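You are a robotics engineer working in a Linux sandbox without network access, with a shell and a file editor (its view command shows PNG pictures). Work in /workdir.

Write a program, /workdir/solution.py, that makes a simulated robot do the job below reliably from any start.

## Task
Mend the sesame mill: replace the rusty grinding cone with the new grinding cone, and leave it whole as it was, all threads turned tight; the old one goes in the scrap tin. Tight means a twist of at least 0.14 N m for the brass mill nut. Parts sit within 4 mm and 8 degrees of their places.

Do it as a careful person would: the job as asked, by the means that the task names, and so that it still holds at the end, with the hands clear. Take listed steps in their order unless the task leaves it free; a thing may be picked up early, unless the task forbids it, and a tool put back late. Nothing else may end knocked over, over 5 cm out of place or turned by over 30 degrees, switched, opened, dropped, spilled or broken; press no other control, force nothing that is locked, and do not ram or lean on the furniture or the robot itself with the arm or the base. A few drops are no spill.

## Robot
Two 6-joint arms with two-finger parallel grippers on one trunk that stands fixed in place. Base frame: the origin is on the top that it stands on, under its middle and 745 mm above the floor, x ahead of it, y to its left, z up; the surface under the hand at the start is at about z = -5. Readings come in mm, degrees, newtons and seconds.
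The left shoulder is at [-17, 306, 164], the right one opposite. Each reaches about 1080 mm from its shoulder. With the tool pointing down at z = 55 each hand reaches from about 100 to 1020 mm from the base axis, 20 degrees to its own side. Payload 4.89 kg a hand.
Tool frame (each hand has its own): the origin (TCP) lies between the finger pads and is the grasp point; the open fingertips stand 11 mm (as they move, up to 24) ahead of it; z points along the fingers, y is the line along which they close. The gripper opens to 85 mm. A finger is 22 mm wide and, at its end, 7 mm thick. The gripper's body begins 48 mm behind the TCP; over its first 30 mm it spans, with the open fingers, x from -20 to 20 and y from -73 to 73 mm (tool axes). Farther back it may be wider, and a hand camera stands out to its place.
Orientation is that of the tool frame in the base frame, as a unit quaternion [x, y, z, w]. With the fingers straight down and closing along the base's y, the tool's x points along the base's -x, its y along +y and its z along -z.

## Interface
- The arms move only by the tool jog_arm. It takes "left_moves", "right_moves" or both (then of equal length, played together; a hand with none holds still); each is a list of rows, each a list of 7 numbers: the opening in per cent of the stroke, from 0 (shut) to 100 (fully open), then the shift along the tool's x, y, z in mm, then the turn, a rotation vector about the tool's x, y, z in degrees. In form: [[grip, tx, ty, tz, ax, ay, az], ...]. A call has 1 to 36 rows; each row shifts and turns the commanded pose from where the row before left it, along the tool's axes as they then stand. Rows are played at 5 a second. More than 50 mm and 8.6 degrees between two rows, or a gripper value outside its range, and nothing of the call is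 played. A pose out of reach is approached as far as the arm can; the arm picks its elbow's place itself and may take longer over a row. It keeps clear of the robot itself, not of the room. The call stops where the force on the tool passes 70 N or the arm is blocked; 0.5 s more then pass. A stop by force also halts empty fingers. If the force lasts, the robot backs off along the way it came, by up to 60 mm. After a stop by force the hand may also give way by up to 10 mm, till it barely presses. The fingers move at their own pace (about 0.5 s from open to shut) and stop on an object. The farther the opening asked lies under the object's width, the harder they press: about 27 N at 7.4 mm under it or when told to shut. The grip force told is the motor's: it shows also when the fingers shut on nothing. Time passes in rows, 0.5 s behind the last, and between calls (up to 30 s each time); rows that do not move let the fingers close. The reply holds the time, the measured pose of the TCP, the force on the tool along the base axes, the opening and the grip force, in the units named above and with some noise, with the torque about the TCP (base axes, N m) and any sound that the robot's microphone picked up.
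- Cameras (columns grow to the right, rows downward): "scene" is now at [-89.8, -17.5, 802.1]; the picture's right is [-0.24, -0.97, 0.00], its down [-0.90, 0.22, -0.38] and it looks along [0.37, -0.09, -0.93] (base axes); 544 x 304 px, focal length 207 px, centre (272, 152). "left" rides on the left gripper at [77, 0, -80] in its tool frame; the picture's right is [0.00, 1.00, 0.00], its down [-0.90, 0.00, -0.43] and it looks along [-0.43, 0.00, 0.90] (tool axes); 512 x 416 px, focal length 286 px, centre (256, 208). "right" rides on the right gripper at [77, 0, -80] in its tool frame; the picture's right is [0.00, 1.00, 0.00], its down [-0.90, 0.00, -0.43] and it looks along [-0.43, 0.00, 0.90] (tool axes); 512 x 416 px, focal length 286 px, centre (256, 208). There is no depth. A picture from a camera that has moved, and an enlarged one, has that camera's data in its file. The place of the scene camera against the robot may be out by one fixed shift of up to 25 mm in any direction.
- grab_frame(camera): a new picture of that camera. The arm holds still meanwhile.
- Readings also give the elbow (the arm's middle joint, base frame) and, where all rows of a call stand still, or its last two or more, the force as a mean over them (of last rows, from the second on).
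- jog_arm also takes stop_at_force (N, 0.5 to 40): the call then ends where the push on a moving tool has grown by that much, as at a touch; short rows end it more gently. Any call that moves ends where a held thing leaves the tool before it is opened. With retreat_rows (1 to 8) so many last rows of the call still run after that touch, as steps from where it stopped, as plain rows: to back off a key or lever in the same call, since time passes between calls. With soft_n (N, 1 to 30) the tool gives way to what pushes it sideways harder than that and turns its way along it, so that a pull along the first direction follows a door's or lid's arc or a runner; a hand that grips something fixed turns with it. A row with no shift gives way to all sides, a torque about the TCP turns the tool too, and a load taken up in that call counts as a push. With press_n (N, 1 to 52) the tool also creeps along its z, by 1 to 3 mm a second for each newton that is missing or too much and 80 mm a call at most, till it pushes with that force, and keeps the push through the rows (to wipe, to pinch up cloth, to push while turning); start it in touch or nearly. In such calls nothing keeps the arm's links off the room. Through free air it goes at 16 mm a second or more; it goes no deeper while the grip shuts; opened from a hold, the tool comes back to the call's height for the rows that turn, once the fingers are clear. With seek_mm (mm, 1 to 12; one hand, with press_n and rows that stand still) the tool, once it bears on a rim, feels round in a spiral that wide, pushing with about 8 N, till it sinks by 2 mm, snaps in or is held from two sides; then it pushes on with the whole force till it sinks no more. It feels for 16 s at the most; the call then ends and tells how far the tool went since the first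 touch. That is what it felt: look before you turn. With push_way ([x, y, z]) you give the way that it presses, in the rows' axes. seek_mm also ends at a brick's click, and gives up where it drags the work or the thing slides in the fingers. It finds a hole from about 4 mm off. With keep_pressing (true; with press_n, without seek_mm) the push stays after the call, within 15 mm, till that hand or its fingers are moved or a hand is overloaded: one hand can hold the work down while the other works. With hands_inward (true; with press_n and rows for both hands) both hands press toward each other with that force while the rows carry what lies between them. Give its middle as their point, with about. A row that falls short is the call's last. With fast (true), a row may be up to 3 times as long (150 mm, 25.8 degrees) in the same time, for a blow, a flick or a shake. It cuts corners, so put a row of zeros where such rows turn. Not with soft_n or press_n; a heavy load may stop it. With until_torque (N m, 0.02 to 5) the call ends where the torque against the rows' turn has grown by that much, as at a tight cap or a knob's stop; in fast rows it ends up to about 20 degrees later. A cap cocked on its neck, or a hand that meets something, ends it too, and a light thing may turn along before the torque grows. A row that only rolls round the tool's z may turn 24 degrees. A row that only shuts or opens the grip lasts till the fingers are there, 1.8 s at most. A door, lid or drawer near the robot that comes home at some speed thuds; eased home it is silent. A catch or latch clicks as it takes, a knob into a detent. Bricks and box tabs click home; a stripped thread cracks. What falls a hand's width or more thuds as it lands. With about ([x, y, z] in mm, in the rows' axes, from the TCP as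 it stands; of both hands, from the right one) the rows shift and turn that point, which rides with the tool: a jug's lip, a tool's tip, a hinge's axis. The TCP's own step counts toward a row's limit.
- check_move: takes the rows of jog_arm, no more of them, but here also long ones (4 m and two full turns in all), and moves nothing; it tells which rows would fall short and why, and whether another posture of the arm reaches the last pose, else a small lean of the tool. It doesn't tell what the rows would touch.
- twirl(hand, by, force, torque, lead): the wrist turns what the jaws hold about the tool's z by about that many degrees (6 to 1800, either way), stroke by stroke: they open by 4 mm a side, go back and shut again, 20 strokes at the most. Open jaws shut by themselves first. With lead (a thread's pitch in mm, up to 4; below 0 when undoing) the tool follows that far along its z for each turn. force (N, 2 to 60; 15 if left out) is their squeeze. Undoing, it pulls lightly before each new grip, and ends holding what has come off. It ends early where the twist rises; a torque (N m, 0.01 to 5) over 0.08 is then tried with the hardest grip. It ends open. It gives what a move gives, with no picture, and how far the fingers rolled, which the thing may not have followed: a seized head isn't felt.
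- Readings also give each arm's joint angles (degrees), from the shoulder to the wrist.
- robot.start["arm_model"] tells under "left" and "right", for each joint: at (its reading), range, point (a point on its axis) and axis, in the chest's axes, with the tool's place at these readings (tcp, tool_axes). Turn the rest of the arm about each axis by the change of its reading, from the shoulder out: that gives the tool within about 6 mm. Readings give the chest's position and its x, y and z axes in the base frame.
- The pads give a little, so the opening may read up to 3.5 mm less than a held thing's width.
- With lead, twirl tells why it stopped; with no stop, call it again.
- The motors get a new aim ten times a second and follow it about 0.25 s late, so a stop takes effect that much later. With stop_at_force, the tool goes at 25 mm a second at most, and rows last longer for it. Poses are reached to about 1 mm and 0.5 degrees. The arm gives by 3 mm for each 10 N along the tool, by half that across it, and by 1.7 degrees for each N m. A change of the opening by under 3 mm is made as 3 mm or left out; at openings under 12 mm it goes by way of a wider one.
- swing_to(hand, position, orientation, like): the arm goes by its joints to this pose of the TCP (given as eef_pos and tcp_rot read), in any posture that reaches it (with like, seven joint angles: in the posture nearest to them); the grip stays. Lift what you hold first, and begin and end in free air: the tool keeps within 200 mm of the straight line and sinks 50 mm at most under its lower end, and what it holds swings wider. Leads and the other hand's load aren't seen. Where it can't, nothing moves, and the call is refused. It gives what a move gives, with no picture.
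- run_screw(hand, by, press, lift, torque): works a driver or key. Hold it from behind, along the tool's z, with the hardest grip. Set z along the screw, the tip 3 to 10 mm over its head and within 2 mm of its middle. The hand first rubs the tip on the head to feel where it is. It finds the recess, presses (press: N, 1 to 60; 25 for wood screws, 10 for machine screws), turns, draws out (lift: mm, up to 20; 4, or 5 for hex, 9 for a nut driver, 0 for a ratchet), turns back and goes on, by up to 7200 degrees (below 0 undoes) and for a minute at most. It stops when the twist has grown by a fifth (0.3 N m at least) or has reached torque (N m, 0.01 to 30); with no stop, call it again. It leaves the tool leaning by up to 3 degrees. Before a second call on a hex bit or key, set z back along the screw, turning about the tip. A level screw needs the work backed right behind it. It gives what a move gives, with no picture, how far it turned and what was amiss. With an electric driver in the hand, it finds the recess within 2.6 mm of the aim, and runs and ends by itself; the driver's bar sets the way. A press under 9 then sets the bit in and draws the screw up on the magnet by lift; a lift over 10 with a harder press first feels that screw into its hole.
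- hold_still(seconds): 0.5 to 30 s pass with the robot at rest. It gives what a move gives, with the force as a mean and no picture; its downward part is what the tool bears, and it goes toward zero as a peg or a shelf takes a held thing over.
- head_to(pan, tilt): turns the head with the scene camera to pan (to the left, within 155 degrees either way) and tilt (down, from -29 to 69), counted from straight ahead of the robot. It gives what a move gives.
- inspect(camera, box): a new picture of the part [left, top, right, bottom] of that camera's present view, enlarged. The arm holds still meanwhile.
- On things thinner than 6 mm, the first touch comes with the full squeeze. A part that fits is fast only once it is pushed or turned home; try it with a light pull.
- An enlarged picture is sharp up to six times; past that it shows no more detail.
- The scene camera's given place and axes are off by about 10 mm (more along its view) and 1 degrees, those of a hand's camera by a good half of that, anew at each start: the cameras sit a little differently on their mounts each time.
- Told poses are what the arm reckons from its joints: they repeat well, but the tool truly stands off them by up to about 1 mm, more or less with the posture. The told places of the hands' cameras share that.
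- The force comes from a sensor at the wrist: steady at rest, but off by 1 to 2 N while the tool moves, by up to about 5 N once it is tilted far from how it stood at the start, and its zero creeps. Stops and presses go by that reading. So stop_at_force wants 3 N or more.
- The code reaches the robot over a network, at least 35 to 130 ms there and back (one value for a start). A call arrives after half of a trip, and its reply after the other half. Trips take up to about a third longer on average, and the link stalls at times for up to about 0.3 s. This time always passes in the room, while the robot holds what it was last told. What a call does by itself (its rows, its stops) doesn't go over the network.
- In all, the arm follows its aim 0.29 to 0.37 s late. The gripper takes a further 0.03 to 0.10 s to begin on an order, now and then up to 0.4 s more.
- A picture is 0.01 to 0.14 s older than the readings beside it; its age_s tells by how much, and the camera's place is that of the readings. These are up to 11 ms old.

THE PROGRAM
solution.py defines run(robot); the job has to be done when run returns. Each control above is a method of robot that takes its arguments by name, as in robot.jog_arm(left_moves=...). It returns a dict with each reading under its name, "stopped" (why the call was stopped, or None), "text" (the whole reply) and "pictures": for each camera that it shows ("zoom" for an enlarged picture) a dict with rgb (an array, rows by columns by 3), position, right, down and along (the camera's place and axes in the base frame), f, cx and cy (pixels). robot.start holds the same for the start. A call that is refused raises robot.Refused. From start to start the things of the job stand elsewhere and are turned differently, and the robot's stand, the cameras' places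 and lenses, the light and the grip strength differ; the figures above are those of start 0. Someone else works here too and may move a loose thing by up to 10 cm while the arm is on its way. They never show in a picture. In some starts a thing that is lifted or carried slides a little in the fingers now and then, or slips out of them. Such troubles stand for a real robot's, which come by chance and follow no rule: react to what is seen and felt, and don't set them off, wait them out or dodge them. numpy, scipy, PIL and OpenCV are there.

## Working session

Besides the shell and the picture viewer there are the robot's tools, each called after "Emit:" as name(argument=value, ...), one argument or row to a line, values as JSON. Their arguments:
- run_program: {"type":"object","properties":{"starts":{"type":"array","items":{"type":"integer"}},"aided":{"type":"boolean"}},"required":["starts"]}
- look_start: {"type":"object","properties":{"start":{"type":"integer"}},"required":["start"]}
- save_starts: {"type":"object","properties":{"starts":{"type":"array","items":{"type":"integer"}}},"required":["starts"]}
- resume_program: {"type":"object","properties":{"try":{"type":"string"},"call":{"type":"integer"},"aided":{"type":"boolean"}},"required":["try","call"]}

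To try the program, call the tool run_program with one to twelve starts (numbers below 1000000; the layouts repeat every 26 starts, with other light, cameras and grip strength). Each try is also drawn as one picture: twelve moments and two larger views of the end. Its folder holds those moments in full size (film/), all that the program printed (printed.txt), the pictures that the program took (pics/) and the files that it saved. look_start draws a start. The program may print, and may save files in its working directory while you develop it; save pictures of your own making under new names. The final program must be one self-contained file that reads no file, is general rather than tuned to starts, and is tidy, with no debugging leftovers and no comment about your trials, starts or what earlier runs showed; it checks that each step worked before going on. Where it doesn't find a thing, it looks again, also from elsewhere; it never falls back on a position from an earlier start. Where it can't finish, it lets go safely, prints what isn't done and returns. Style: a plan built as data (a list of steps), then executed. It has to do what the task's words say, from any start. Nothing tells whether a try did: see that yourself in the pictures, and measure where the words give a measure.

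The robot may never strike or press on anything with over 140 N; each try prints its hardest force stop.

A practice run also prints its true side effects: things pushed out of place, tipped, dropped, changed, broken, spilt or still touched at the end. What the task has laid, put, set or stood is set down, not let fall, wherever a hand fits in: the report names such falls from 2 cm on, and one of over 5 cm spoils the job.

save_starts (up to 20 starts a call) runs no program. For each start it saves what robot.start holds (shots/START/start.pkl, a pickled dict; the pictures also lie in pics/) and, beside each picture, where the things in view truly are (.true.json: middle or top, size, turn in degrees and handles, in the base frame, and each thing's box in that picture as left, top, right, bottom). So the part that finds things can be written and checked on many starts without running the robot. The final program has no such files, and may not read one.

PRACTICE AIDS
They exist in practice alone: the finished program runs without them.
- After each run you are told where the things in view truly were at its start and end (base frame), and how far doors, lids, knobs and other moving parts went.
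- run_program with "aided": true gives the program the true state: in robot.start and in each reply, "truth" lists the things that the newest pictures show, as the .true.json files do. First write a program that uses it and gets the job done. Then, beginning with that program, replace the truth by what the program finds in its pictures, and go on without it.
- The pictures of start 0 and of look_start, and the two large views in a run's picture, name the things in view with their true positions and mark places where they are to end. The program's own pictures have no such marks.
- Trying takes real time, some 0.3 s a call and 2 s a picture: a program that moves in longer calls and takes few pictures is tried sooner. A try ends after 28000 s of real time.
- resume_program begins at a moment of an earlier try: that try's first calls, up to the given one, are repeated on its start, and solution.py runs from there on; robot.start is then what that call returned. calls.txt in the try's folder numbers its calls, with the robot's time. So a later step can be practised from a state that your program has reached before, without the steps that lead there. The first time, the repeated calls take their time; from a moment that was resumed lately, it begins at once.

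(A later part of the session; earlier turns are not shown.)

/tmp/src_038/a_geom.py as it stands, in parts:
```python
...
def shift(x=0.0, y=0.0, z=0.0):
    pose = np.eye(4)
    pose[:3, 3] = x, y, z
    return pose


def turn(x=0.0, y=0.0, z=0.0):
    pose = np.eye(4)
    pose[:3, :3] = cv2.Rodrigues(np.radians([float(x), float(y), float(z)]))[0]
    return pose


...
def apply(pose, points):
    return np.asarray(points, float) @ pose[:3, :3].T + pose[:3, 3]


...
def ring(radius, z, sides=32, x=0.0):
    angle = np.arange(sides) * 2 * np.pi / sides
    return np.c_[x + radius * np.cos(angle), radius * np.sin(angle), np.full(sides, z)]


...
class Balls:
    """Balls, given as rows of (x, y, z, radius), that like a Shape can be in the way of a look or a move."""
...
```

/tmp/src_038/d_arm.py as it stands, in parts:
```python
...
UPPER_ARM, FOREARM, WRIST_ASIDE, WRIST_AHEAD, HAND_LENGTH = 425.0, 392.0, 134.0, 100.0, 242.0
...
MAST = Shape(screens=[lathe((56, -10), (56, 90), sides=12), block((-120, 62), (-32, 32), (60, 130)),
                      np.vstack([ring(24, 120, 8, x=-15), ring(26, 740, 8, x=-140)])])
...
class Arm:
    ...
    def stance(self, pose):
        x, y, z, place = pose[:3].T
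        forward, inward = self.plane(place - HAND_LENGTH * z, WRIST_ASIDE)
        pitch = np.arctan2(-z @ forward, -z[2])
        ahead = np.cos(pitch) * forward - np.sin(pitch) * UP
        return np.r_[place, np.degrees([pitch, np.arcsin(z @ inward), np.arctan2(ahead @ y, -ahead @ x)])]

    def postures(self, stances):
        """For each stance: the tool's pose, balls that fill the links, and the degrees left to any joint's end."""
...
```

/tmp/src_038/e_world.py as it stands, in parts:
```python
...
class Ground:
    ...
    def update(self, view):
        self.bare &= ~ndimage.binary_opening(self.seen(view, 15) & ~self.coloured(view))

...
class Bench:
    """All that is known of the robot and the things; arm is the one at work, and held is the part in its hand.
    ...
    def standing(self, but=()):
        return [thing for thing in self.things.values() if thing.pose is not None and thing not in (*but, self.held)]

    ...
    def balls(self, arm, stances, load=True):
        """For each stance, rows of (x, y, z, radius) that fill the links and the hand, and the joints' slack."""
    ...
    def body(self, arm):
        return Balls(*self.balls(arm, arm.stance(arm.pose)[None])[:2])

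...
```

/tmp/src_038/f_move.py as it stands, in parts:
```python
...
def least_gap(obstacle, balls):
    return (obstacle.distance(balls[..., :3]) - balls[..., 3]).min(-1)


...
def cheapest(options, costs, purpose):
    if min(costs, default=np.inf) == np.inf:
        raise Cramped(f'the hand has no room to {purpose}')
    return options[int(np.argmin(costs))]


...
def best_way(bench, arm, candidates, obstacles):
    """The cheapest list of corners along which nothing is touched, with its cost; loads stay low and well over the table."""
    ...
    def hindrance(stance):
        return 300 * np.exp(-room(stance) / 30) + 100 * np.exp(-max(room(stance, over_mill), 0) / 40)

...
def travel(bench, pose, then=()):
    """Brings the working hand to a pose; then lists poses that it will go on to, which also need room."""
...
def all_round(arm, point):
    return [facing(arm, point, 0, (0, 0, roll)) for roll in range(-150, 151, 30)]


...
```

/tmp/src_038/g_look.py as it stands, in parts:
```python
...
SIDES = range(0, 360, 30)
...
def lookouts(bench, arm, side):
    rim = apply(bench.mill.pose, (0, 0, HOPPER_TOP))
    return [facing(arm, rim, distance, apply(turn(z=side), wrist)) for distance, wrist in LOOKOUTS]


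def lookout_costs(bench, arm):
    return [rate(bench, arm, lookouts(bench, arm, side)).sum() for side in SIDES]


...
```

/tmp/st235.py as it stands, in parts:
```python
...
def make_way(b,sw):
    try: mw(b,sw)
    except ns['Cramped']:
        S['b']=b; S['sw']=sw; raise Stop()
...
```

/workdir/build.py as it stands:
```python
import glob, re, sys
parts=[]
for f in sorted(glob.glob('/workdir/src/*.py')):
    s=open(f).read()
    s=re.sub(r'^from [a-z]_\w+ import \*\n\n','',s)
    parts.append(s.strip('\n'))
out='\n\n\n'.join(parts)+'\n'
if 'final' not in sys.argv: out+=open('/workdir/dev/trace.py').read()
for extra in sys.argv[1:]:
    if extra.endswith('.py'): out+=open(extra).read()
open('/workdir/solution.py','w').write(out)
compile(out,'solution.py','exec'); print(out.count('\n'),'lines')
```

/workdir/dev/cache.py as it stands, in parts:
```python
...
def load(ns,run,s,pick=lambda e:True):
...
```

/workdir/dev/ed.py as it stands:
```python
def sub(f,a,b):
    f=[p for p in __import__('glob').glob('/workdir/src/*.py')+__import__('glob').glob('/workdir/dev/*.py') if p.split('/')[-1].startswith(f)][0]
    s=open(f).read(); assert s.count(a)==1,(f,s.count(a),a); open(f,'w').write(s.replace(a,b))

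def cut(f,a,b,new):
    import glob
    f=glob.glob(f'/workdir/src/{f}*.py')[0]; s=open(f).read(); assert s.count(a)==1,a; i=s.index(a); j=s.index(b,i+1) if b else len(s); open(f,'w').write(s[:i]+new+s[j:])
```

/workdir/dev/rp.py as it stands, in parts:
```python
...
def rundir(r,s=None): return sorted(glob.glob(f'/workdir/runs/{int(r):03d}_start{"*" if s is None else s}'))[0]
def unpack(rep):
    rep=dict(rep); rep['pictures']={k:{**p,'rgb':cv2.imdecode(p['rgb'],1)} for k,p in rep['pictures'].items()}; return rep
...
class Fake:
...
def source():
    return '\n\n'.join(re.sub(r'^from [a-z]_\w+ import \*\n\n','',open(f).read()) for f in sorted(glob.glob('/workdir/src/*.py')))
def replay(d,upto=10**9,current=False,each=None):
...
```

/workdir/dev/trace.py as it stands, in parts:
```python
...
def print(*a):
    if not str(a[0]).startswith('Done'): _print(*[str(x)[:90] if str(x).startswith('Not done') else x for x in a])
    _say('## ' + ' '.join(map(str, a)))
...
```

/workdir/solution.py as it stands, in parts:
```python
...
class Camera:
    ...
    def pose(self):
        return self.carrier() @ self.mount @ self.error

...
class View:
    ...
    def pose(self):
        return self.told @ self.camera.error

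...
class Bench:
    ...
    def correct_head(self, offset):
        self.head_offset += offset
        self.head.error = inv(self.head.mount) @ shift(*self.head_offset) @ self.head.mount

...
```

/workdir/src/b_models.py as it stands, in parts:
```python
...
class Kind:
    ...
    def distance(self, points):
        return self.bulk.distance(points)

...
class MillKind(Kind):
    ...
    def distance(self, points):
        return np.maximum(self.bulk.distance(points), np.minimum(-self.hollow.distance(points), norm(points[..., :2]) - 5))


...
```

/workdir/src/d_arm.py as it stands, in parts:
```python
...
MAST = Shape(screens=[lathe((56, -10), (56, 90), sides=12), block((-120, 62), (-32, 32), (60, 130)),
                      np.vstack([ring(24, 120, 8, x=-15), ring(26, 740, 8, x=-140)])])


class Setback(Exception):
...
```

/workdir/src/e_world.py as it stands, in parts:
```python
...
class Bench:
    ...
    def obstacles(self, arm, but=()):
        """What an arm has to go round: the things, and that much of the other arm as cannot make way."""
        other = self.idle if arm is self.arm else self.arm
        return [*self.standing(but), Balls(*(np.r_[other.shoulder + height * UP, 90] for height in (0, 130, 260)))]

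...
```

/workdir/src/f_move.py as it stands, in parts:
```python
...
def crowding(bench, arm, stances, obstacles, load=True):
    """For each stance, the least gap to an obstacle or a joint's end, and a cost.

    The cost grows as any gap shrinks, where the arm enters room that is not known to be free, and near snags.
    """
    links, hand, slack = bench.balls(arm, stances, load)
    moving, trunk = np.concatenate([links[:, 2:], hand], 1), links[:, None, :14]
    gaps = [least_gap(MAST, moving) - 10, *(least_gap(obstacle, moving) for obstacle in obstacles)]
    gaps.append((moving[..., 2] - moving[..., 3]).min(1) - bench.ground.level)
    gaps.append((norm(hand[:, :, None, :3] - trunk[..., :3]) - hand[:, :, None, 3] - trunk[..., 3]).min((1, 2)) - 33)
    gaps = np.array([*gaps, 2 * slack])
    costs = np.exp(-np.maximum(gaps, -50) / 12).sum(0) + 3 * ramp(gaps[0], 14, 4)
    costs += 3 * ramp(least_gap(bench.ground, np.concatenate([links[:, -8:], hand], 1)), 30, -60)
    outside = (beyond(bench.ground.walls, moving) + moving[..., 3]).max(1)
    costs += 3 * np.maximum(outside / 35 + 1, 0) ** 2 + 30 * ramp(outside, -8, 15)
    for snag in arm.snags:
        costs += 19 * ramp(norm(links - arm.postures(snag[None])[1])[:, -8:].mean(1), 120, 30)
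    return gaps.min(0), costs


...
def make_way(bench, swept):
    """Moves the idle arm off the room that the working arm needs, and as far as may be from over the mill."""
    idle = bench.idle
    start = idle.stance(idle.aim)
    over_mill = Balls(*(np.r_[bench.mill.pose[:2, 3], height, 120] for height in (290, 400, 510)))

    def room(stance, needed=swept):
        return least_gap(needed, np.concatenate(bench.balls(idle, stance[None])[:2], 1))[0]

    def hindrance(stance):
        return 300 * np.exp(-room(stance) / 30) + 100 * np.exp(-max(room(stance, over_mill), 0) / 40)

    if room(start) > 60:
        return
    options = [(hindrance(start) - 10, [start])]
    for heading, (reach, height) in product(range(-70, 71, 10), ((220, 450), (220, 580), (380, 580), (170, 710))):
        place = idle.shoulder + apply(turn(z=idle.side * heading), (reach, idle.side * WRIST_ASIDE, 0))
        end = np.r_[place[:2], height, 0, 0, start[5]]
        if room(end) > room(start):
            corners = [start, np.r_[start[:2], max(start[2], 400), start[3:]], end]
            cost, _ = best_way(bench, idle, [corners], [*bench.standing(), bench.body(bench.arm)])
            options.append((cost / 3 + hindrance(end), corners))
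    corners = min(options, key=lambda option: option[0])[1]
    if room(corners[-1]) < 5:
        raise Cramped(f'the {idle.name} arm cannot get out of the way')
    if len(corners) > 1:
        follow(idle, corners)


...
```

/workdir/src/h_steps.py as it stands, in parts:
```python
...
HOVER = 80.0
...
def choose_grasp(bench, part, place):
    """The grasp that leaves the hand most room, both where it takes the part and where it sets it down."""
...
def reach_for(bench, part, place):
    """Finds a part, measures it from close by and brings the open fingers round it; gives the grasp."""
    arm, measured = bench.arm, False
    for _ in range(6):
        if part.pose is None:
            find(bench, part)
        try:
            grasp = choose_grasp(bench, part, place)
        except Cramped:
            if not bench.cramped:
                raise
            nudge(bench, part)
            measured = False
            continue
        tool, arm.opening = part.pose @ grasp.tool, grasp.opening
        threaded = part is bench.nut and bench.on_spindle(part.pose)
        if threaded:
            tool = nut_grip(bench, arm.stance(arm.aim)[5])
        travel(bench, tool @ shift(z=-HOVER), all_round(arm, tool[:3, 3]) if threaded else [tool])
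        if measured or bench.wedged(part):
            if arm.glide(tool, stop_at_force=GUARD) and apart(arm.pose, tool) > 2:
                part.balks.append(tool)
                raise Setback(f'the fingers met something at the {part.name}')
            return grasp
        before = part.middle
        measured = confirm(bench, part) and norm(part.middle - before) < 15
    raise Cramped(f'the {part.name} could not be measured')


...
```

```bash
cd /workdir && cat > /tmp/ld235.py <<'E'
import sys; sys.path.insert(0,'/workdir/dev')
import pickle, numpy as np
from rp import *
np.set_printoptions(suppress=True,precision=1,linewidth=200)
d=rundir(39,235)
exec(compile(source(),'sol','exec'),globals())
rob=Fake(pickle.load(open(d+'/rec.pkl','rb')),10**9)
st=pickle.load(open('/tmp/st235.pkl','rb'))
b=Bench(rob); b.arm,b.idle=b.idle,b.arm
b.link.readings.update(st['readings']); b.ground.__dict__.update(st['ground'])
for n,p in st['poses'].items(): b.things[n].pose=p
for a in (b.arm,b.idle): a.aim,a.opening=st['aims'][a.name]
swept=Balls(np.c_[st['sw'][0],st['sw'][1]])
E
cat > /tmp/t.py <<'E'
exec(open('/tmp/ld235.py').read())
idle=b.idle; start=idle.stance(idle.aim); print(idle.shoulder)
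def room(stance, needed=swept):
    return least_gap(needed, np.concatenate(b.balls(idle, stance[None])[:2], 1))[0]
print(room(start))
for heading in range(-110,111,10):
    o=[]
    for reach,height in ((220, 450), (220, 580), (380, 580), (170, 710)):
        place = idle.shoulder + apply(turn(z=idle.side * heading), (reach, idle.side * WRIST_ASIDE, 0))
        end = np.r_[place[:2], height, 0, 0, start[5]]
        corners = [start, np.r_[start[:2], max(start[2], 400), start[3:]], end]
        o.append('%5.0f %6.0f %6.0f |'%(room(end),best_way(b, idle, [corners], [*b.standing(), b.body(b.arm)])[0],best_way(b, idle, [corners], b.standing())[0]))
    print(heading,*o)
E
OMP_NUM_THREADS=1 python /tmp/t.py
```

```text
[  59.9 -420.   163.9]
-35.279133284614446
-110   -24    inf    inf |    -6    inf    inf |    15    inf    inf |    15    inf    inf |
-100   -64    inf    inf |   -31    inf    inf |    15    inf    inf |    15    inf    inf |
-90  -103    inf    inf |   -48    inf    inf |    15    inf    inf |    15    inf    inf |
-80  -101    inf    inf |   -51    inf    inf |    15    inf    inf |    15    inf    inf |
-70  -115    inf    inf |   -58    inf    inf |    15    inf    inf |    15    inf    inf |
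-60   -92    inf    inf |   -70    inf    inf |    15    inf    inf |    15    inf    inf |
-50   -97    inf    inf |   -91    inf    inf |    15    inf    inf |    12    inf    inf |
-40  -106    inf    inf |  -104    inf    inf |    15    inf    inf |   -12    inf    inf |
-30   -96   1729      5 |   -79    inf      3 |    -5    inf      8 |   -31    inf      3 |
-20   -99   1607      9 |   -85    inf      3 |   -22    inf      4 |   -40    inf      4 |
-10   -96   1333     13 |   -88    inf      4 |   -30    inf      5 |   -36    inf      4 |
0   -91   1001     23 |  -109    977      4 |   -31    inf      6 |   -36    inf      4 |
10   -87    513     73 |   -77    622      3 |   -51    inf      5 |   -54    inf      3 |
20   -85    227    177 |   -83    144      3 |   -65    inf      4 |   -68    636      3 |
30   -86    inf    238 |   -86     18      2 |   -86    inf      3 |   -86    391      2 |
40   -94    828    280 |   -94      4      1 |   -94    275      2 |   -94     89      1 |
50   -71    864    293 |   -71     10      1 |   -71     72      2 |   -71     12      1 |
60   -71    957    328 |   -58     25      1 |   -58     13      1 |   -58      2      1 |
70   -62    987    356 |   -35     56      1 |   -35     32      1 |   -35      1      1 |
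80   -71   1039    374 |   -25     40      1 |   -22     54     20 |   -10      1      1 |
90   -73   1035    407 |   -16     22      2 |     8     91     89 |     8      1      1 |
100   -69   1046    436 |   -12     15      2 |    15     37     34 |    15      1      1 |
110   -65   1109    523 |   -34     84      3 |    15     90     10 |    15      2      1 |
```

```bash
cd /workdir && OMP_NUM_THREADS=1 python dev/rp.py raw 39 235 235 236 && python - <<'E'
import pickle
R=pickle.load(open('/workdir/runs/039_start235/rec.pkl','rb'))
for i in range(224,238):
    t=R[i][2].get('truth'); t=t['things'] if isinstance(t,dict) else t or []
    print(i,R[i][0],[(x.get('centre'),x.get('tilt')) for x in t if 'nut' in x['name']])
E
```

```text
224 inspect [([389.0, -220.0, 44.0], 0)]
225 jog_arm [([96.0, -294.0, 5.0], 46)]
226 jog_arm []
227 jog_arm []
228 grab_frame []
229 inspect []
230 inspect []
231 inspect []
232 inspect []
233 inspect []
234 jog_arm []
235 grab_frame []
236 inspect []
237 inspect []
```

View /tmp/m.png

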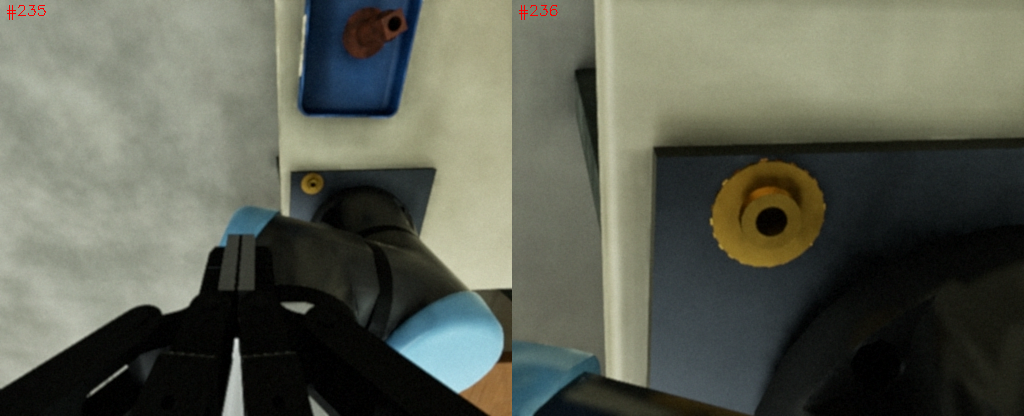

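```bash
cd /workdir && python - <<'E'
import sys; sys.path.insert(0,'dev')
from ed import *
cut('f_',"    if room(start) > 60:","    if room(corners[-1]) < 5:",'''    def parked(heading, reach, height):
        place = idle.shoulder + apply(turn(z=idle.side * heading), (reach, idle.side * WRIST_ASIDE, 0))
        return np.r_[place[:2], height, 0, 0, start[5]]

    if room(start) > 60:
        return
    ends = [(parked(heading, *stretch), 4 * max(abs(heading) - 70, 0))
            for heading in range(-110, 111, 10) for stretch in ((220, 450), (220, 580), (380, 580), (170, 710))]
    up = np.r_[start[:2], max(start[2], 400), start[3:]]
    detours = [[], *([parked(heading, 420, 500)] for heading in (-20, 10, 40))]
    least, corners = hindrance(start) - 10, [start]
    for bother, end in sorted(((hindrance(end) + extra, end) for end, extra in ends), key=lambda option: option[0]):
        if bother < least and room(end) > room(start):
            cost, way = best_way(bench, idle, [[start, up, *detour, end] for detour in detours],
                                 [*bench.standing(), bench.body(bench.arm)])
            if cost / 3 + bother < least:
                least, corners = cost / 3 + bother, way
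''')
E
cat > /tmp/t.py <<'E'
exec(open('/tmp/ld235.py').read())
import time
def follow(arm,c): print(arm.name,np.array(c))
t=time.time(); make_way(b,swept); print(time.time()-t)
b.arm,b.idle=b.idle,b.arm
side = cheapest(SIDES, lookout_costs(b, b.arm), 'look at the mill'); poses = lookouts(b, b.arm, side)
t=time.time(); travel(b,poses[0],poses); print(time.time()-t)
E
OMP_NUM_THREADS=1 python /tmp/t.py
```

```text
right [[  -7.6 -214.3  710.5   -0.     0.    19. ]
 [  -7.6 -214.3  710.5   -0.     0.    19. ]
 [-101.6 -275.9  710.     0.     0.    19. ]]
0.5010545253753662
left [[ -97.  -266.5  300.1    0.     0.    -0. ]
 [ -97.  -266.5  400.     0.     0.    -0. ]
 [ 450.3  215.1  500.     0.     0.    -0. ]
 [ -74.1   40.   580.     0.     0.    -0. ]]
right [[  -7.6 -214.3  710.5   -0.     0.    19. ]
 [ 243.6  110.   323.1    0.     0.     0. ]]
1.0374455451965332
```

```bash
cd /workdir && python - <<'E'
import sys; sys.path.insert(0,'dev')
from ed import *
sub('d_',"""ring(26, 740, 8, x=-140)])])
""","""ring(26, 740, 8, x=-140)])])
HEAD = Balls(np.array([-110, 0, 790, 90]))
""")
sub('f_',"    gaps = [least_gap(MAST, moving) - 10, *(least_gap(obstacle, moving) for obstacle in obstacles)]",
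"    gaps = [least_gap(MAST, moving) - 10, *(least_gap(obstacle, moving) for obstacle in (HEAD, *obstacles))]")
E
OMP_NUM_THREADS=1 python /tmp/t.py; cat dev/inject.py; python - <<'E'
import pickle,glob,numpy as np
P=[pickle.load(open(f,'rb'))['pictures']['scene']['position'] for f in glob.glob('/workdir/shots/*/start.pkl')]
print(np.min(P,0),np.max(P,0))
E
```

```text
right [[  -7.6 -214.3  710.5   -0.     0.    19. ]
 [  -7.6 -214.3  710.5   -0.     0.    19. ]
 [-101.6 -275.9  710.     0.     0.    19. ]]
0.45231127738952637
left [[ -97.  -266.5  300.1    0.     0.    -0. ]
 [ -97.  -266.5  400.     0.     0.    -0. ]
 [ 450.3  215.1  500.     0.     0.    -0. ]
 [  -6.1   22.5  580.     0.     0.    -0. ]]
right [[  -7.6 -214.3  710.5   -0.     0.    19. ]
 [ 243.6  110.   323.1    0.     0.     0. ]]
1.2971827983856201


# ---- development only: drops on purpose
_rng = None; _seen = set(); _B = []; _SEED = 3; _P = {"nut": .35, "crank": .35, "rusty cone": .4, "new cone": .4}
_init = Bench.__init__
def _bench(s, robot):
    global _rng
    _init(s, robot); _B.append(s); _rng = np.random.default_rng(int(np.asarray(robot.start['pictures']['scene']['rgb'])[::9, ::9].sum()) + _SEED)
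Bench.__init__ = _bench
_follow = follow
def follow(arm, corners):
    b = _B[0]
    if b.held and arm is b.arm and corners is not None:
        key = b.held.name, b.new_cone.pose is not None and b.on_spindle(b.new_cone.pose)
        if key not in _seen:
            _seen.add(key)
            if _rng.random() < _P[b.held.name]:
                poses = list(arm.postures(stepped(corners))[0])[1:]; k = int(_rng.integers(1, max(2, len(poses) - 2)))
                poses = [p for a, c in zip([arm.aim, *poses], poses) for p in divided(a, c, 49, 8.5)]; way = [arm.aim, *poses[:k + 2]]; steps = [inv(a) @ c for a, c in zip(way, way[1:])]
                rows = [np.r_[0 if i < k else (arm.width + 12) / .85, s[:3, 3], rotvec(s)].round(4).tolist() for i, s in enumerate(steps)]
                b.link.call('jog_arm', **{f'{arm.name}_moves': rows}); arm.aim = arm.pose; arm.grip(0)
                _print('DROP', b.held.name, way[k][:3, 3].round()); _say('## DROP %s' % b.held.name)
                raise Setback('left the tool')
    _follow(arm, corners)
[-161.4  -39.2  797.4] [-71.5 127.4 880.9]
```

```bash
cd /workdir && python - <<'E'
import sys; sys.path.insert(0,'dev')
from ed import *
sub('d_',"""HEAD = Balls(np.array([-110, 0, 790, 90]))
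""","")
sub('f_',"    gaps = [least_gap(MAST, moving) - 10, *(least_gap(obstacle, moving) for obstacle in (HEAD, *obstacles))]",
"""    head = Balls(np.r_[bench.head.pose[:3, 3], 90])
    gaps = [least_gap(MAST, moving) - 10, *(least_gap(obstacle, moving) for obstacle in (head, *obstacles))]""")
E
cat > dev/mkresume.py <<'E'
"""mkresume.py RUN START CALL STEP -> /tmp/resume.py: dev add-on that restores the bench as of that call and goes on at PLAN[STEP]"""
import sys; sys.path.insert(0,'/workdir/dev')
import pickle, zlib, base64, numpy as np
from rp import *
r,s,call,step=map(int,sys.argv[1:5]); d=rundir(r,s)
ns,b,_,_=replay(d,call,each=lambda *a:None)
rec=pickle.load(open(d+'/rec.pkl','rb')); start=unpack(rec[0][2])
for p in start['pictures'].values(): p['rgb']=p['rgb']*0
st=dict(start=start,arm=b.arm.name,readings={k:v for k,v in b.link.readings.items() if k!='pictures'},poses={n:(t.pose,t.last_pose) for n,t in b.things.items()},ground=b.ground.__dict__,
 arms={a.name:(a.aim,a.opening,a.camera.error,a.camera.calibrated) for a in (b.arm,b.idle)},off=b.head_offset,held=b.held and b.held.name,hold=b.hold)
open('/tmp/resume.py','w').write('''

# ---- development only: resume
import base64 as _b64
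_ST = _pk.loads(_zl.decompress(_b64.b64decode(%r)))
_init0 = Bench.__init__
def _resumed(b, robot):
    robot.start = _ST['start']; _init0(b, robot)
    if b.arm.name != _ST['arm']: b.arm, b.idle = b.idle, b.arm
    b.link.readings.update(_ST['readings']); b.ground.__dict__.update(_ST['ground']); b.correct_head(_ST['off'])
    for n, p in _ST['poses'].items(): b.things[n].pose, b.things[n].last_pose = p
    for a in (b.arm, b.idle): a.aim, a.opening, a.camera.error, a.camera.calibrated = _ST['arms'][a.name]
    b.held, b.hold = b.things.get(_ST['held']), _ST['hold']
Bench.__init__ = _resumed
PLAN = PLAN[%d:]
'''%(base64.b64encode(zlib.compress(pickle.dumps(st))).decode(),step))
E
OMP_NUM_THREADS=1 python dev/mkresume.py 39 235 237 8 && python build.py /tmp/resume.py && ls -la solution.py && tail -3 runs/039_start235/calls.txt | cut -c1-150
```

```text
2111 lines
-rw-r--r-- 1 agent agent 260418 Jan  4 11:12 solution.py
235 424.6 s grab_frame
236 426.0 s inspect
237 427.3 s inspect
```

Emit:
resume_program(
  try="039_start235",
  call=237,
  aided=true,
)

```text
start 235: the program ran to its end; ended at 493 s after 24 calls; force stops 0; side effects: none; picture: runs/040_start235/film.png
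truly, at the start (base frame, mm): sesame mill middle [243.0, 110.0, 91.0], turned -32.0 degrees; new grinding cone middle [273.0, -101.0, 41.0], turned 35.0 degrees; mill crank middle [280.0, 87.0, 179.0], turned -32.0 degrees; brass mill nut middle [243.0, 110.0, 183.0], turned -32.0 degrees; rusty grinding cone middle [244.0, 110.0, 124.0], turned -32.0 degrees; scrap tin top [25.0, -173.0, -5.0], turned -93.0 degrees; sesame mill leaflet middle [486.0, 325.0, 124.0], turned -93.0 degrees
truly, at the end (base frame, mm): 
Setback: the right arm cannot get out of the way.
Setback: the right arm has no clear way.
Setback: the right arm cannot get out of the way.
Setback: the right arm has no clear way.
Setback: the right arm cannot get out of the way.
Setback: the right arm has no clear way.
Setback: the right arm cannot get out of the way.
Setback: the right arm has no clear way.
Setback: the right arm cannot get out of the way.
Setback: the right arm has no clear way.
Not done: set the nut on the spindle; turn the nut tight; see that the rusty cone is still
calls 24 cpu 23
```

```bash
cd /workdir && grep -v "^  match\| inspect \|TRUE \(scrap\|sesame\|new\|rusty\|mill\)" runs/040_start235/log.txt | cut -c1-200 | head -48
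```

```text
> take(nut, on the mill)
> reach_for(nut, on the mill)
  choose_grasp(nut, on the mill) = [(-1.50 -2.72 -12.81 y60.0 t15.0) ..4]
> travel((-19.02 -322.97 97.18 y114.5 t164.5), [(-11.25 -342.95 20.10 y114.5 t164.5)])
     #1 t431.0 jog_ r6 g100  [-101.8, -275.1, 709.7] F[-0.2, 0.5, 0.6] M[-0.08, -0.03, -0.01] w85.1 f0.2 r19.2  
     #2 t433.7 jog_ l10 g44  [-18.7, -323.3, 98.0] F[0.1, 0.2, 0.6] M[-0.01, 0.0, 0.04] w36.8 f0.0 r21.0  
> confirm(nut)
  measure(left, nut, [(-12.60 -340.28 7.27 y174.3 t179.0) ..51], 12) = [(-12.44 -340.22 6.89 y-172.5 t179.8), 0.64]
  confirm(nut) = True
  choose_grasp(nut, on the mill) = [(-0.01 -3.08 -12.75 y90.0 t15.0) ..4]
> travel((-15.01 -322.62 96.88 y97.4 t164.9), [(-12.07 -343.25 19.64 y97.4 t164.9)])
## Setback: the right arm cannot get out of the way.
> recover()
     #4 t438.1 jog_ l7 g44  [-18.8, -323.5, 177.3] F[-0.2, 0.5, -0.5] M[-0.1, -0.03, -0.01] w36.8 f0.1 r21.0  
> travel((243.61 109.99 323.14 y-122.9 t180.0), [(243.61 109.99 323.14 y-122.9 t180.0) ..7])
     #5 t445.4 jog_ l31 g44  [-8.1, 214.5, 709.6] F[0.6, 0.1, 0.5] M[-0.01, 0.1, -0.01] w36.8 f0.1 r21.2  
     #6 t449.5 jog_ r17 g100  [245.2, 109.6, 323.3] F[-1.1, -0.1, 0.2] M[0.0, -0.16, 0.01] w85.1 f0.1 r-0.1  
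> travel((215.55 64.94 265.41 y-155.0 t158.0), [(246.19 112.04 316.34 y-123.0 t180.0) ..7])
     #8 t452.7 jog_ r9 g100  [214.8, 64.7, 265.8] F[-1.0, 0.5, -0.3] M[-0.04, -0.14, -0.05] w85.1 f0.0 r30.2  
> travel((203.56 149.36 265.29 y-85.1 t157.2), [(249.03 113.29 316.98 y-123.2 t180.0) ..7])
     #10 t457.3 jog_ r16 g100  [203.1, 149.4, 265.8] F[-1.1, -0.1, 0.2] M[0.0, -0.13, 0.0] w85.1 f0.1 r-24.2  
> travel((245.81 112.25 250.71 y12.0 t180.0), [(245.81 112.25 315.71 y-123.0 t180.0) ..7])
     #12 t462.6 jog_ r20 g100  [246.1, 112.1, 250.9] F[-0.9, 0.4, 0.1] M[-0.06, -0.12, 0.01] w85.1 f0.0 r-134.9  
> travel((238.54 110.15 250.97 y-77.5 t180.0), [(238.54 110.15 315.97 y-122.5 t180.0) ..7])
     #14 t466.6 jog_ r13 g100  [238.1, 110.3, 250.9] F[-0.5, 0.3, 0.0] M[-0.03, -0.08, -0.01] w85.1 f0.1 r-44.9  
> travel((243.03 113.77 251.04 y-167.7 t180.0), [(243.03 113.77 316.04 y-122.7 t180.0) ..7])
     #16 t471.2 jog_ r17 g100  [243.0, 114.1, 250.7] F[-0.8, 0.4, 0.5] M[-0.07, -0.1, 0.02] w85.1 f0.0 r45.1  
> travel((247.16 108.91 251.13 y101.7 t180.0), [(247.16 108.91 316.13 y-123.3 t180.0) ..7])
     #18 t475.2 jog_ r13 g100  [247.3, 109.5, 250.5] F[-1.0, 0.1, 0.5] M[0.01, -0.12, 0.0] w85.1 f0.1 r135.1  
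  calibrate() = None err [ 1.04 -1.29 -8.22] [-0.1   0.03  0.02] mill (243.04 109.74 -9.01 y-32.2 t0.0)
> take(nut, on the mill)
> reach_for(nut, on the mill)
  choose_grasp(nut, on the mill) = [(6.94 12.06 -8.10 y-120.0 t60.0) ..4]
> travel((-63.20 -274.12 54.75 y-52.7 t119.8), [(-20.92 -329.16 14.95 y-52.7 t119.8)])
## Setback: the right arm has no clear way.
> recover()
     #20 t478.5 jog_ r2 g100  [247.3, 109.5, 250.5] F[-1.0, 0.3, 0.1] M[-0.02, -0.11, 0.0] w85.1 f0.0 r135.0  
     #21 t480.5 jog_ r7 g100  [247.1, 109.4, 331.1] F[-0.7, 0.1, -0.3] M[0.02, -0.11, 0.0] w85.1 f0.0 r135.0  
> take(nut, on the mill)
> reach_for(nut, on the mill)
  choose_grasp(nut, on the mill) = [(-0.01 -3.08 -12.75 y90.0 t15.0) ..4]
> travel((-15.01 -322.62 96.88 y97.4 t164.9), [(-12.07 -343.25 19.64 y97.4 t164.9)])
## Setback: the right arm cannot get out of the way.
> recover()
> take(nut, on the mill)
> reach_for(nut, on the mill)
  choose_grasp(nut, on the mill) = [(6.94 12.06 -8.10 y-120.0 t60.0) ..4]
> travel((-63.20 -274.12 54.75 y-52.7 t119.8), [(-20.92 -329.16 14.95 y-52.7 t119.8)])
```

```bash
cd /workdir && python - <<'E'
import sys; sys.path.insert(0,'dev')
from ed import *
sub('e_',"for height in (0, 130, 260)))]","for height in (-100, 0, 130, 260)))]")
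E
cat > /tmp/t.py <<'E'
exec(open('/tmp/ld235.py').read())
def follow(arm,c):
    print(arm.name,np.array(c)); arm.aim=arm.postures(c[-1][None])[0][0]; b.link.readings[arm.name+'_eef_pos']=arm.aim[:3,3]; b.link.readings[arm.name+'_tcp_rot']=Rotation.from_matrix(arm.aim[:3,:3]).as_quat()
for yaw in (0,7,14,21):
    b.nut.pose=b.nut.pose@turn(z=7)
    g=choose_grasp(b,b.nut,OnMill); tool=b.nut.pose@g.tool; b.arm.opening=g.opening; print(b.arm.stance(tool))
    try: travel(b,tool@shift(z=-HOVER),[tool])
    except Cramped as e: print(e)
    B=np.concatenate(b.balls(b.idle,b.idle.stance(b.idle.aim)[None])[:2],1)[0]; S=Balls(*b.balls(b.arm,np.array([b.arm.stance(t) for t in (tool,b.arm.aim)]))[:2]); D=S.distance(B[:,:3])-B[:,3]; print(D.argmin(),D.min())
E
OMP_NUM_THREADS=1 python /tmp/t.py
```

```text
[ -10.3 -342.2   20.1  -11.4  -10.1  -44.8]
right [[  -7.6 -214.3  710.5   -0.     0.    19. ]
 [  -7.6 -214.3  710.5   -0.     0.    19. ]
 [-101.6 -275.9  710.     0.     0.    19. ]]
left [[ -97.  -266.5  300.1    0.     0.    -0. ]
 [ -97.  -266.5  300.1    0.     0.    -0. ]
 [ -24.7 -327.1  270.   -11.2  -10.3  -45.9]
 [ -24.7 -327.1   97.3  -11.2  -10.3  -45.9]]
2 15.515435400144767
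[ -10.5 -342.5   20.1  -12.7   -8.6  -37.4]
left [[ -24.7 -327.1   97.3  -11.2  -10.3  -45.9]
 [ -23.2 -325.6   97.3  -12.5   -8.9  -38.4]]
2 18.007172752931808
[ -10.8 -342.7   20.1  -13.7   -7.   -30. ]
left [[ -23.2 -325.6   97.3  -12.5   -8.9  -38.4]
 [ -21.4 -324.3   97.2  -13.6   -7.2  -30.8]]
2 19.62886135098121
[ -11.2 -342.9   20.1  -14.6   -5.3  -22.6]
left [[ -21.4 -324.3   97.2  -13.6   -7.2  -30.8]
 [ -19.6 -323.2   97.2  -14.6   -5.4  -23.2]]
0 15.797135067700324
```

```bash
cd /workdir && python - <<'E'
import sys; sys.path.insert(0,'dev')
from ed import *
sub('h_',"""        travel(bench, tool @ shift(z=-HOVER), all_round(arm, tool[:3, 3]) if threaded else [tool])
""","""        try:
            travel(bench, tool @ shift(z=-HOVER), all_round(arm, tool[:3, 3]) if threaded else [tool])
        except Cramped:
            part.balks.append(tool)
            raise
""")
E
python build.py /tmp/resume.py
```

```text
2115 lines
```

Emit:
resume_program(
  try="039_start235",
  call=237,
  aided=true,
)

```text
start 235: the program ran to its end; ended at 945 s after 381 calls; force stops 0; side effects: none; picture: runs/041_start235/film.png
truly, at the start (base frame, mm): sesame mill middle [243.0, 110.0, 91.0], turned -32.0 degrees; new grinding cone middle [273.0, -101.0, 41.0], turned 35.0 degrees; mill crank middle [280.0, 87.0, 179.0], turned -32.0 degrees; brass mill nut middle [243.0, 110.0, 183.0], turned -32.0 degrees; rusty grinding cone middle [244.0, 110.0, 124.0], turned -32.0 degrees; scrap tin top [25.0, -173.0, -5.0], turned -93.0 degrees; sesame mill leaflet middle [486.0, 325.0, 124.0], turned -93.0 degrees
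truly, at the end (base frame, mm): sesame mill middle [243.0, 110.0, 91.0], turned -32.0 degrees; rusty grinding cone middle [30.0, -161.0, 45.0], turned -63.0 degrees; scrap tin top [25.0, -173.0, -5.0], turned -93.0 degrees
Setback: the fingers did not close on the nut as they should.
Setback: the fingers did not close on the nut as they should.
Setback: the fingers did not close on the nut as they should.
Setback: the fingers did not close on the nut as they should.
Setback: the left hand fell short of its goal.
Setback: the fingers did not close on the nut as they should.
Setback: stopped in row 17 (left hand): the arm was blocked (arm near the other arm); the commanded pose is now the measured one.
Setback: the hand has no room to take the nut.
Setback: the nut is nowhere to be seen.
Setback: the nut is nowhere to be seen.
Not done: set the nut on the spindle; turn the nut tight; see that the rusty cone is still
calls 381 cpu 292
```

```bash
cd /workdir && grep -v "^  match\| inspect \|TRUE \(scrap\|sesame\|new\|rusty\|mill\)" runs/041_start235/log.txt | cut -c1-190 | head -40; grep -n "Setback\|g0 .*f[1-9][0-9]\.[0-9] r.*" runs/041_start235/log.txt | grep -B1 Setback | cut -c1-200 | head -30
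```

```text
> take(nut, on the mill)
> reach_for(nut, on the mill)
  choose_grasp(nut, on the mill) = [(-1.50 -2.72 -12.81 y60.0 t15.0) ..4]
> travel((-19.02 -322.97 97.18 y114.5 t164.5), [(-11.25 -342.95 20.10 y114.5 t164.5)])
     #1 t430.9 jog_ r6 g100  [-101.3, -275.6, 709.7] F[-0.2, 0.5, 0.5] M[-0.08, -0.02, 0.0] w85.1 f0.0 r19.1  
     #2 t433.6 jog_ l10 g44  [-18.4, -323.8, 97.5] F[0.1, 0.5, 0.7] M[-0.06, 0.02, 0.03] w36.8 f0.0 r20.7  
> confirm(nut)
  measure(left, nut, [(-12.60 -340.28 7.27 y174.3 t179.0) ..51], 12) = [(-12.51 -340.21 7.11 y-172.6 t179.8), 0.64]
  confirm(nut) = True
  choose_grasp(nut, on the mill) = [(-1.54 -2.66 -12.73 y60.0 t15.0) ..4]
> travel((-23.42 -326.06 97.07 y127.4 t164.9), [(-10.67 -342.63 19.85 y127.4 t164.9)])
     #4 t437.6 jog_ l4 g44  [-22.8, -325.8, 97.1] F[0.6, 0.6, 0.2] M[-0.09, 0.08, 0.0] w36.8 f0.1 r33.1  
     #5 t438.4 jog_ l4 g44 {'stop_at_force': 10.0} [-22.8, -325.4, 96.1] F[-0.4, 0.6, 0.5] M[-0.08, -0.05, 0.03] w36.8 f0.0 r33.0  ['left hand out of reach, approached as far as the arm can:
  reach_for(nut, on the mill) = [(-1.54 -2.66 -12.73 y60.0 t15.0) ..4]
     #6 t439.7 jog_ l2 g0  [-22.8, -325.4, 96.1] F[-0.1, 0.5, 0.1] M[-0.08, -0.04, 0.03] w0.0 f25.7 r33.0  
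## Setback: the fingers did not close on the nut as they should.
> recover()
     #7 t441.8 jog_ l7 g0  [-22.5, -325.6, 175.5] F[0.2, 0.9, 0.3] M[-0.12, 0.03, -0.02] w0.0 f26.5 r33.0  
> find(nut)
> travel((-90.29 -262.43 300.00 y118.6 t180.0))
     #8 t444.1 jog_ l6 g0  [-90.6, -262.6, 299.4] F[1.1, -0.3, 0.3] M[0.03, 0.16, 0.0] w0.0 f26.0 r30.1  
     #9 grab_frame {'camera': 'left'} 
  measure(left, nut, [(-13.44 -340.22 -8.86 y0.0 t0.0) ..50], 35) = [(-12.92 -340.11 7.62 y173.3 t179.8), 0.60]
  measure(left, nut, [(45.85 -43.32 -8.86 y0.0 t0.0) ..50], 35) = [None, 0.24]
  measure(left, nut, [(141.47 -319.65 -8.86 y0.0 t0.0) ..50], 35) = [None, 0.10]
  measure(left, nut, [(78.92 -235.22 -4.86 y0.0 t0.0) ..50], 35) = [None, 0.07]
  spot(left, nut) = (-12.92 -340.11 7.62 y173.3 t179.8)
> confirm(scrap tin, 30)
  measure(left, scrap tin, [(25.58 -173.63 -8.86 y87.3 t0.0), (25.58 -173.63 -8.86 y82.3 t0.0), (25.58 -173.63 -8.86 y92.3 t0.0)], 30) = [(24.97 -173.03 -8.86 y87.2 t0.0), 0.60]
  confirm(scrap tin, 30) = True
> take(nut, on the mill)
> reach_for(nut, on the mill)
  choose_grasp(nut, on the mill) = [(-1.52 -2.65 -12.73 y60.0 t15.0) ..4]
> travel((-19.70 -324.16 97.68 y113.3 t165.2), [(-11.69 -342.96 20.34 y113.3 t165.2)])
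     #15 t453.5 jog_ l9 g44  [-19.3, -324.0, 97.9] F[-0.3, 0.7, 0.2] M[-0.11, -0.05, 0.03] w36.8 f0.0 r20.1  
> confirm(nut)
  measure(left, nut, [(-12.92 -340.11 7.62 y173.3 t179.8) ..51], 12) = [(-12.50 -340.20 6.89 y174.9 t179.9), 0.65]
  confirm(nut) = True
  choose_grasp(nut, on the mill) = [(-1.54 -2.66 -12.73 y60.0 t15.0) ..4]
> travel((-19.98 -324.17 96.89 y114.8 t165.0), [(-11.22 -342.98 19.63 y114.8 t165.0)])
19:     #6 t439.7 jog_ l2 g0  [-22.8, -325.4, 96.1] F[-0.1, 0.5, 0.1] M[-0.08, -0.04, 0.03] w0.0 f25.7 r33.0  
20:## Setback: the fingers did not close on the nut as they should.
--
70:     #19 t459.0 jog_ l2 g0  [-19.3, -325.0, 91.8] F[-0.2, -0.1, -0.2] M[-0.02, -0.03, 0.06] w0.0 f25.3 r22.0  
71:## Setback: the fingers did not close on the nut as they should.
--
121:     #32 t478.9 jog_ l2 g0  [-19.7, -325.1, 93.3] F[0.0, 0.6, -0.1] M[-0.09, 0.01, 0.01] w0.0 f25.6 r21.2  
122:## Setback: the fingers did not close on the nut as they should.
--
172:     #45 t498.3 jog_ l2 g0  [-22.6, -325.4, 97.4] F[0.1, 0.3, -0.2] M[-0.05, 0.0, 0.02] w0.0 f25.5 r32.4  
173:## Setback: the fingers did not close on the nut as they should.
--
178:     #47 t502.7 jog_ l6 g0  [-90.3, -262.2, 299.7] F[1.1, -0.4, 0.1] M[0.07, 0.13, 0.0] w0.0 f25.5 r30.1  
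206:## Setback: the left hand fell short of its goal.
256:     #66 t533.2 jog_ l2 g0  [-19.6, -326.6, 88.8] F[-0.2, 0.2, 0.2] M[-0.04, -0.03, 0.03] w0.0 f26.1 r24.3  
257:## Setback: the fingers did not close on the nut as they should.
--
288:     #76 t545.1 jog_ l7 g0  [0.8, -200.5, 299.6] F[0.9, -0.1, 0.5] M[0.01, 0.1, -0.03] w0.0 f26.1 r29.9  
311:## Setback: stopped in row 17 (left hand): the arm was blocked (arm near the other arm); the commanded pose is now the measured one.
360:## Setback: the hand has no room to take the nut.
857:## Setback: the nut is nowhere to be seen.
1347:## Setback: the nut is nowhere to be seen.
```

```bash
cd /workdir && grep -h "out of reach\|arm was blocked" runs/041_start235/log.txt | cut -c1-520; cat dev/gap.py; grep -l "out of reach" runs/0{2,3}*/log.txt | head -30
```

```text
     #5 t438.4 jog_ l4 g44 {'stop_at_force': 10.0} [-22.8, -325.4, 96.1] F[-0.4, 0.6, 0.5] M[-0.08, -0.05, 0.03] w36.8 f0.0 r33.0  ['left hand out of reach, approached as far as the arm can: row 1 (row 1: the arm would meet the other arm; short by 19.0 mm and 1.0 degrees)']
     #18 t457.8 jog_ l4 g44 {'stop_at_force': 10.0} [-19.3, -325.0, 91.8] F[-0.1, -0.1, 0.1] M[-0.02, -0.01, 0.05] w36.8 f0.0 r22.0  ["left hand out of reach, approached as far as the arm can: row 1 (row 1: the arm would meet the robot's body; short by 15.0 mm and 0.0 degrees)"]
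     #31 t477.7 jog_ l4 g44 {'stop_at_force': 10.0} [-19.7, -325.1, 93.3] F[0.1, 0.9, 0.1] M[-0.12, 0.03, 0.01] w36.8 f0.0 r21.2  ["left hand out of reach, approached as far as the arm can: row 1 (row 1: the arm would meet the robot's body; short by 16.0 mm and 0.0 degrees)"]
     #43 t496.1 jog_ l3 g44  [-22.6, -325.5, 97.5] F[-0.1, 0.1, -0.1] M[-0.03, -0.02, 0.04] w36.8 f0.0 r32.5  ['left hand out of reach, approached as far as the arm can: row 2 (row 2: the arm would meet the other arm; short by 1.0 mm and 4.0 degrees)']
     #44 t497.0 jog_ l4 g44 {'stop_at_force': 10.0} [-22.5, -325.4, 97.3] F[0.2, 0.2, -0.1] M[-0.04, 0.02, 0.03] w36.8 f0.2 r32.4  ['left hand out of reach, approached as far as the arm can: row 1 (row 1: the arm would meet the other arm; short by 20.0 mm and 1.0 degrees)']
     #53 t511.6 jog_ l13 g44  [-23.7, -326.5, 120.4] F[0.6, 0.7, -0.2] M[-0.1, 0.08, -0.02] w36.8 f0.0 r38.9  ['left hand out of reach, approached as far as the arm can: row 12 (row 12: the arm would meet the other arm; short by 23.0 mm and 0.0 degrees)']
     #65 t531.8 jog_ l4 g44 {'stop_at_force': 10.0} [-19.6, -326.6, 88.8] F[-0.3, 0.4, -0.1] M[-0.07, -0.05, 0.05] w36.8 f0.0 r24.3  ["left hand out of reach, approached as far as the arm can: row 1 (row 1: the arm would meet the robot's body; short by 11.0 mm and 0.0 degrees)"]
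     #81 t552.7 jog_ l18 g44  [-26.5, -328.3, 202.3] F[1.0, 0.5, 0.0] M[-0.07, 0.13, -0.02] w36.8 f0.1 r47.2 STOP stopped in row 17 (left hand): the arm was blocked (arm near the other arm); the commanded pose is now the measured one ['left hand out of reach, approached as far as the arm can: row 16 (row 16: the arm would meet the other arm; short by 8.0 mm and 0.0 degrees)', 'stopped in row 17 (left hand): the arm was blocked (arm near the other arm); the commanded pose is now the measured one']
## Setback: stopped in row 17 (left hand): the arm was blocked (arm near the other arm); the commanded pose is now the measured one.
"""gap.py RUN START calls...: model gaps with the true poses"""
import sys,pickle; sys.path.insert(0,'/workdir/dev')
from why import *
run,s=int(sys.argv[1]),int(sys.argv[2]); calls=list(map(int,sys.argv[3:]))
rec=pickle.load(open(f'/workdir/runs/{run:03d}_start{s}/rec.pkl','rb'))
class R: start={**rec[0][2],'pictures':{k:{**p,'rgb':cv2.imdecode(p['rgb'],1)} for k,p in rec[0][2]['pictures'].items()}}
N=globals(); b=Bench(R); T={}
for i,(name,k,rep) in enumerate(rec):
    if not isinstance(rep,dict): continue
    b.link.readings.update({a:v for a,v in rep.items() if a!='pictures'}); t=rep.get('truth')
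    for x in (t['things'] if isinstance(t,dict) else t or []): T[x['name']]=x
    if i in calls:
        z=T['sesame mill']['centre'][2]-99.5; b.ground.level=z
        for n,kk in {'mill':'sesame mill','scrap tin':'scrap tin','leaflet':'sesame mill leaflet','new cone':'new grinding cone','rusty cone':'rusty grinding cone','crank':'mill crank'}.items():
            if kk in T:
                t=T[kk]; c=t.get('centre',t.get('top')); a=turn(z=t['yaw']); K=KINDS[n]
                b.things[n].pose=shift(c[0],c[1],z)@a if n in('leaflet','mill','scrap tin') else shift(*(c-apply(a,K.shape.middle)))@a
        arm=b.idle if 'left_moves' in k else b.arm; st=arm.stance(arm.pose)[None]; arm.opening=arm.width
        print(i,st[0],rep[arm.name+'_joint angles'],'elbow',rep[arm.name+'_elbow'],show(gaps(N,b,arm,st,b.obstacles(arm)),45))
        print('   ',b.balls(arm,st)[0][0,-11:].round(0).astype(int).tolist()); print('   ',[l for l in rep['text'].split('\n') if 'lean' in l or 'touch' in l])
runs/021_start17/log.txt
runs/023_start17/log.txt
runs/028_start4/log.txt
runs/030_start21/log.txt
runs/030_start9/log.txt
runs/036_start22/log.txt
runs/036_start25/log.txt
runs/038_start231/log.txt
runs/038_start251/log.txt
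```

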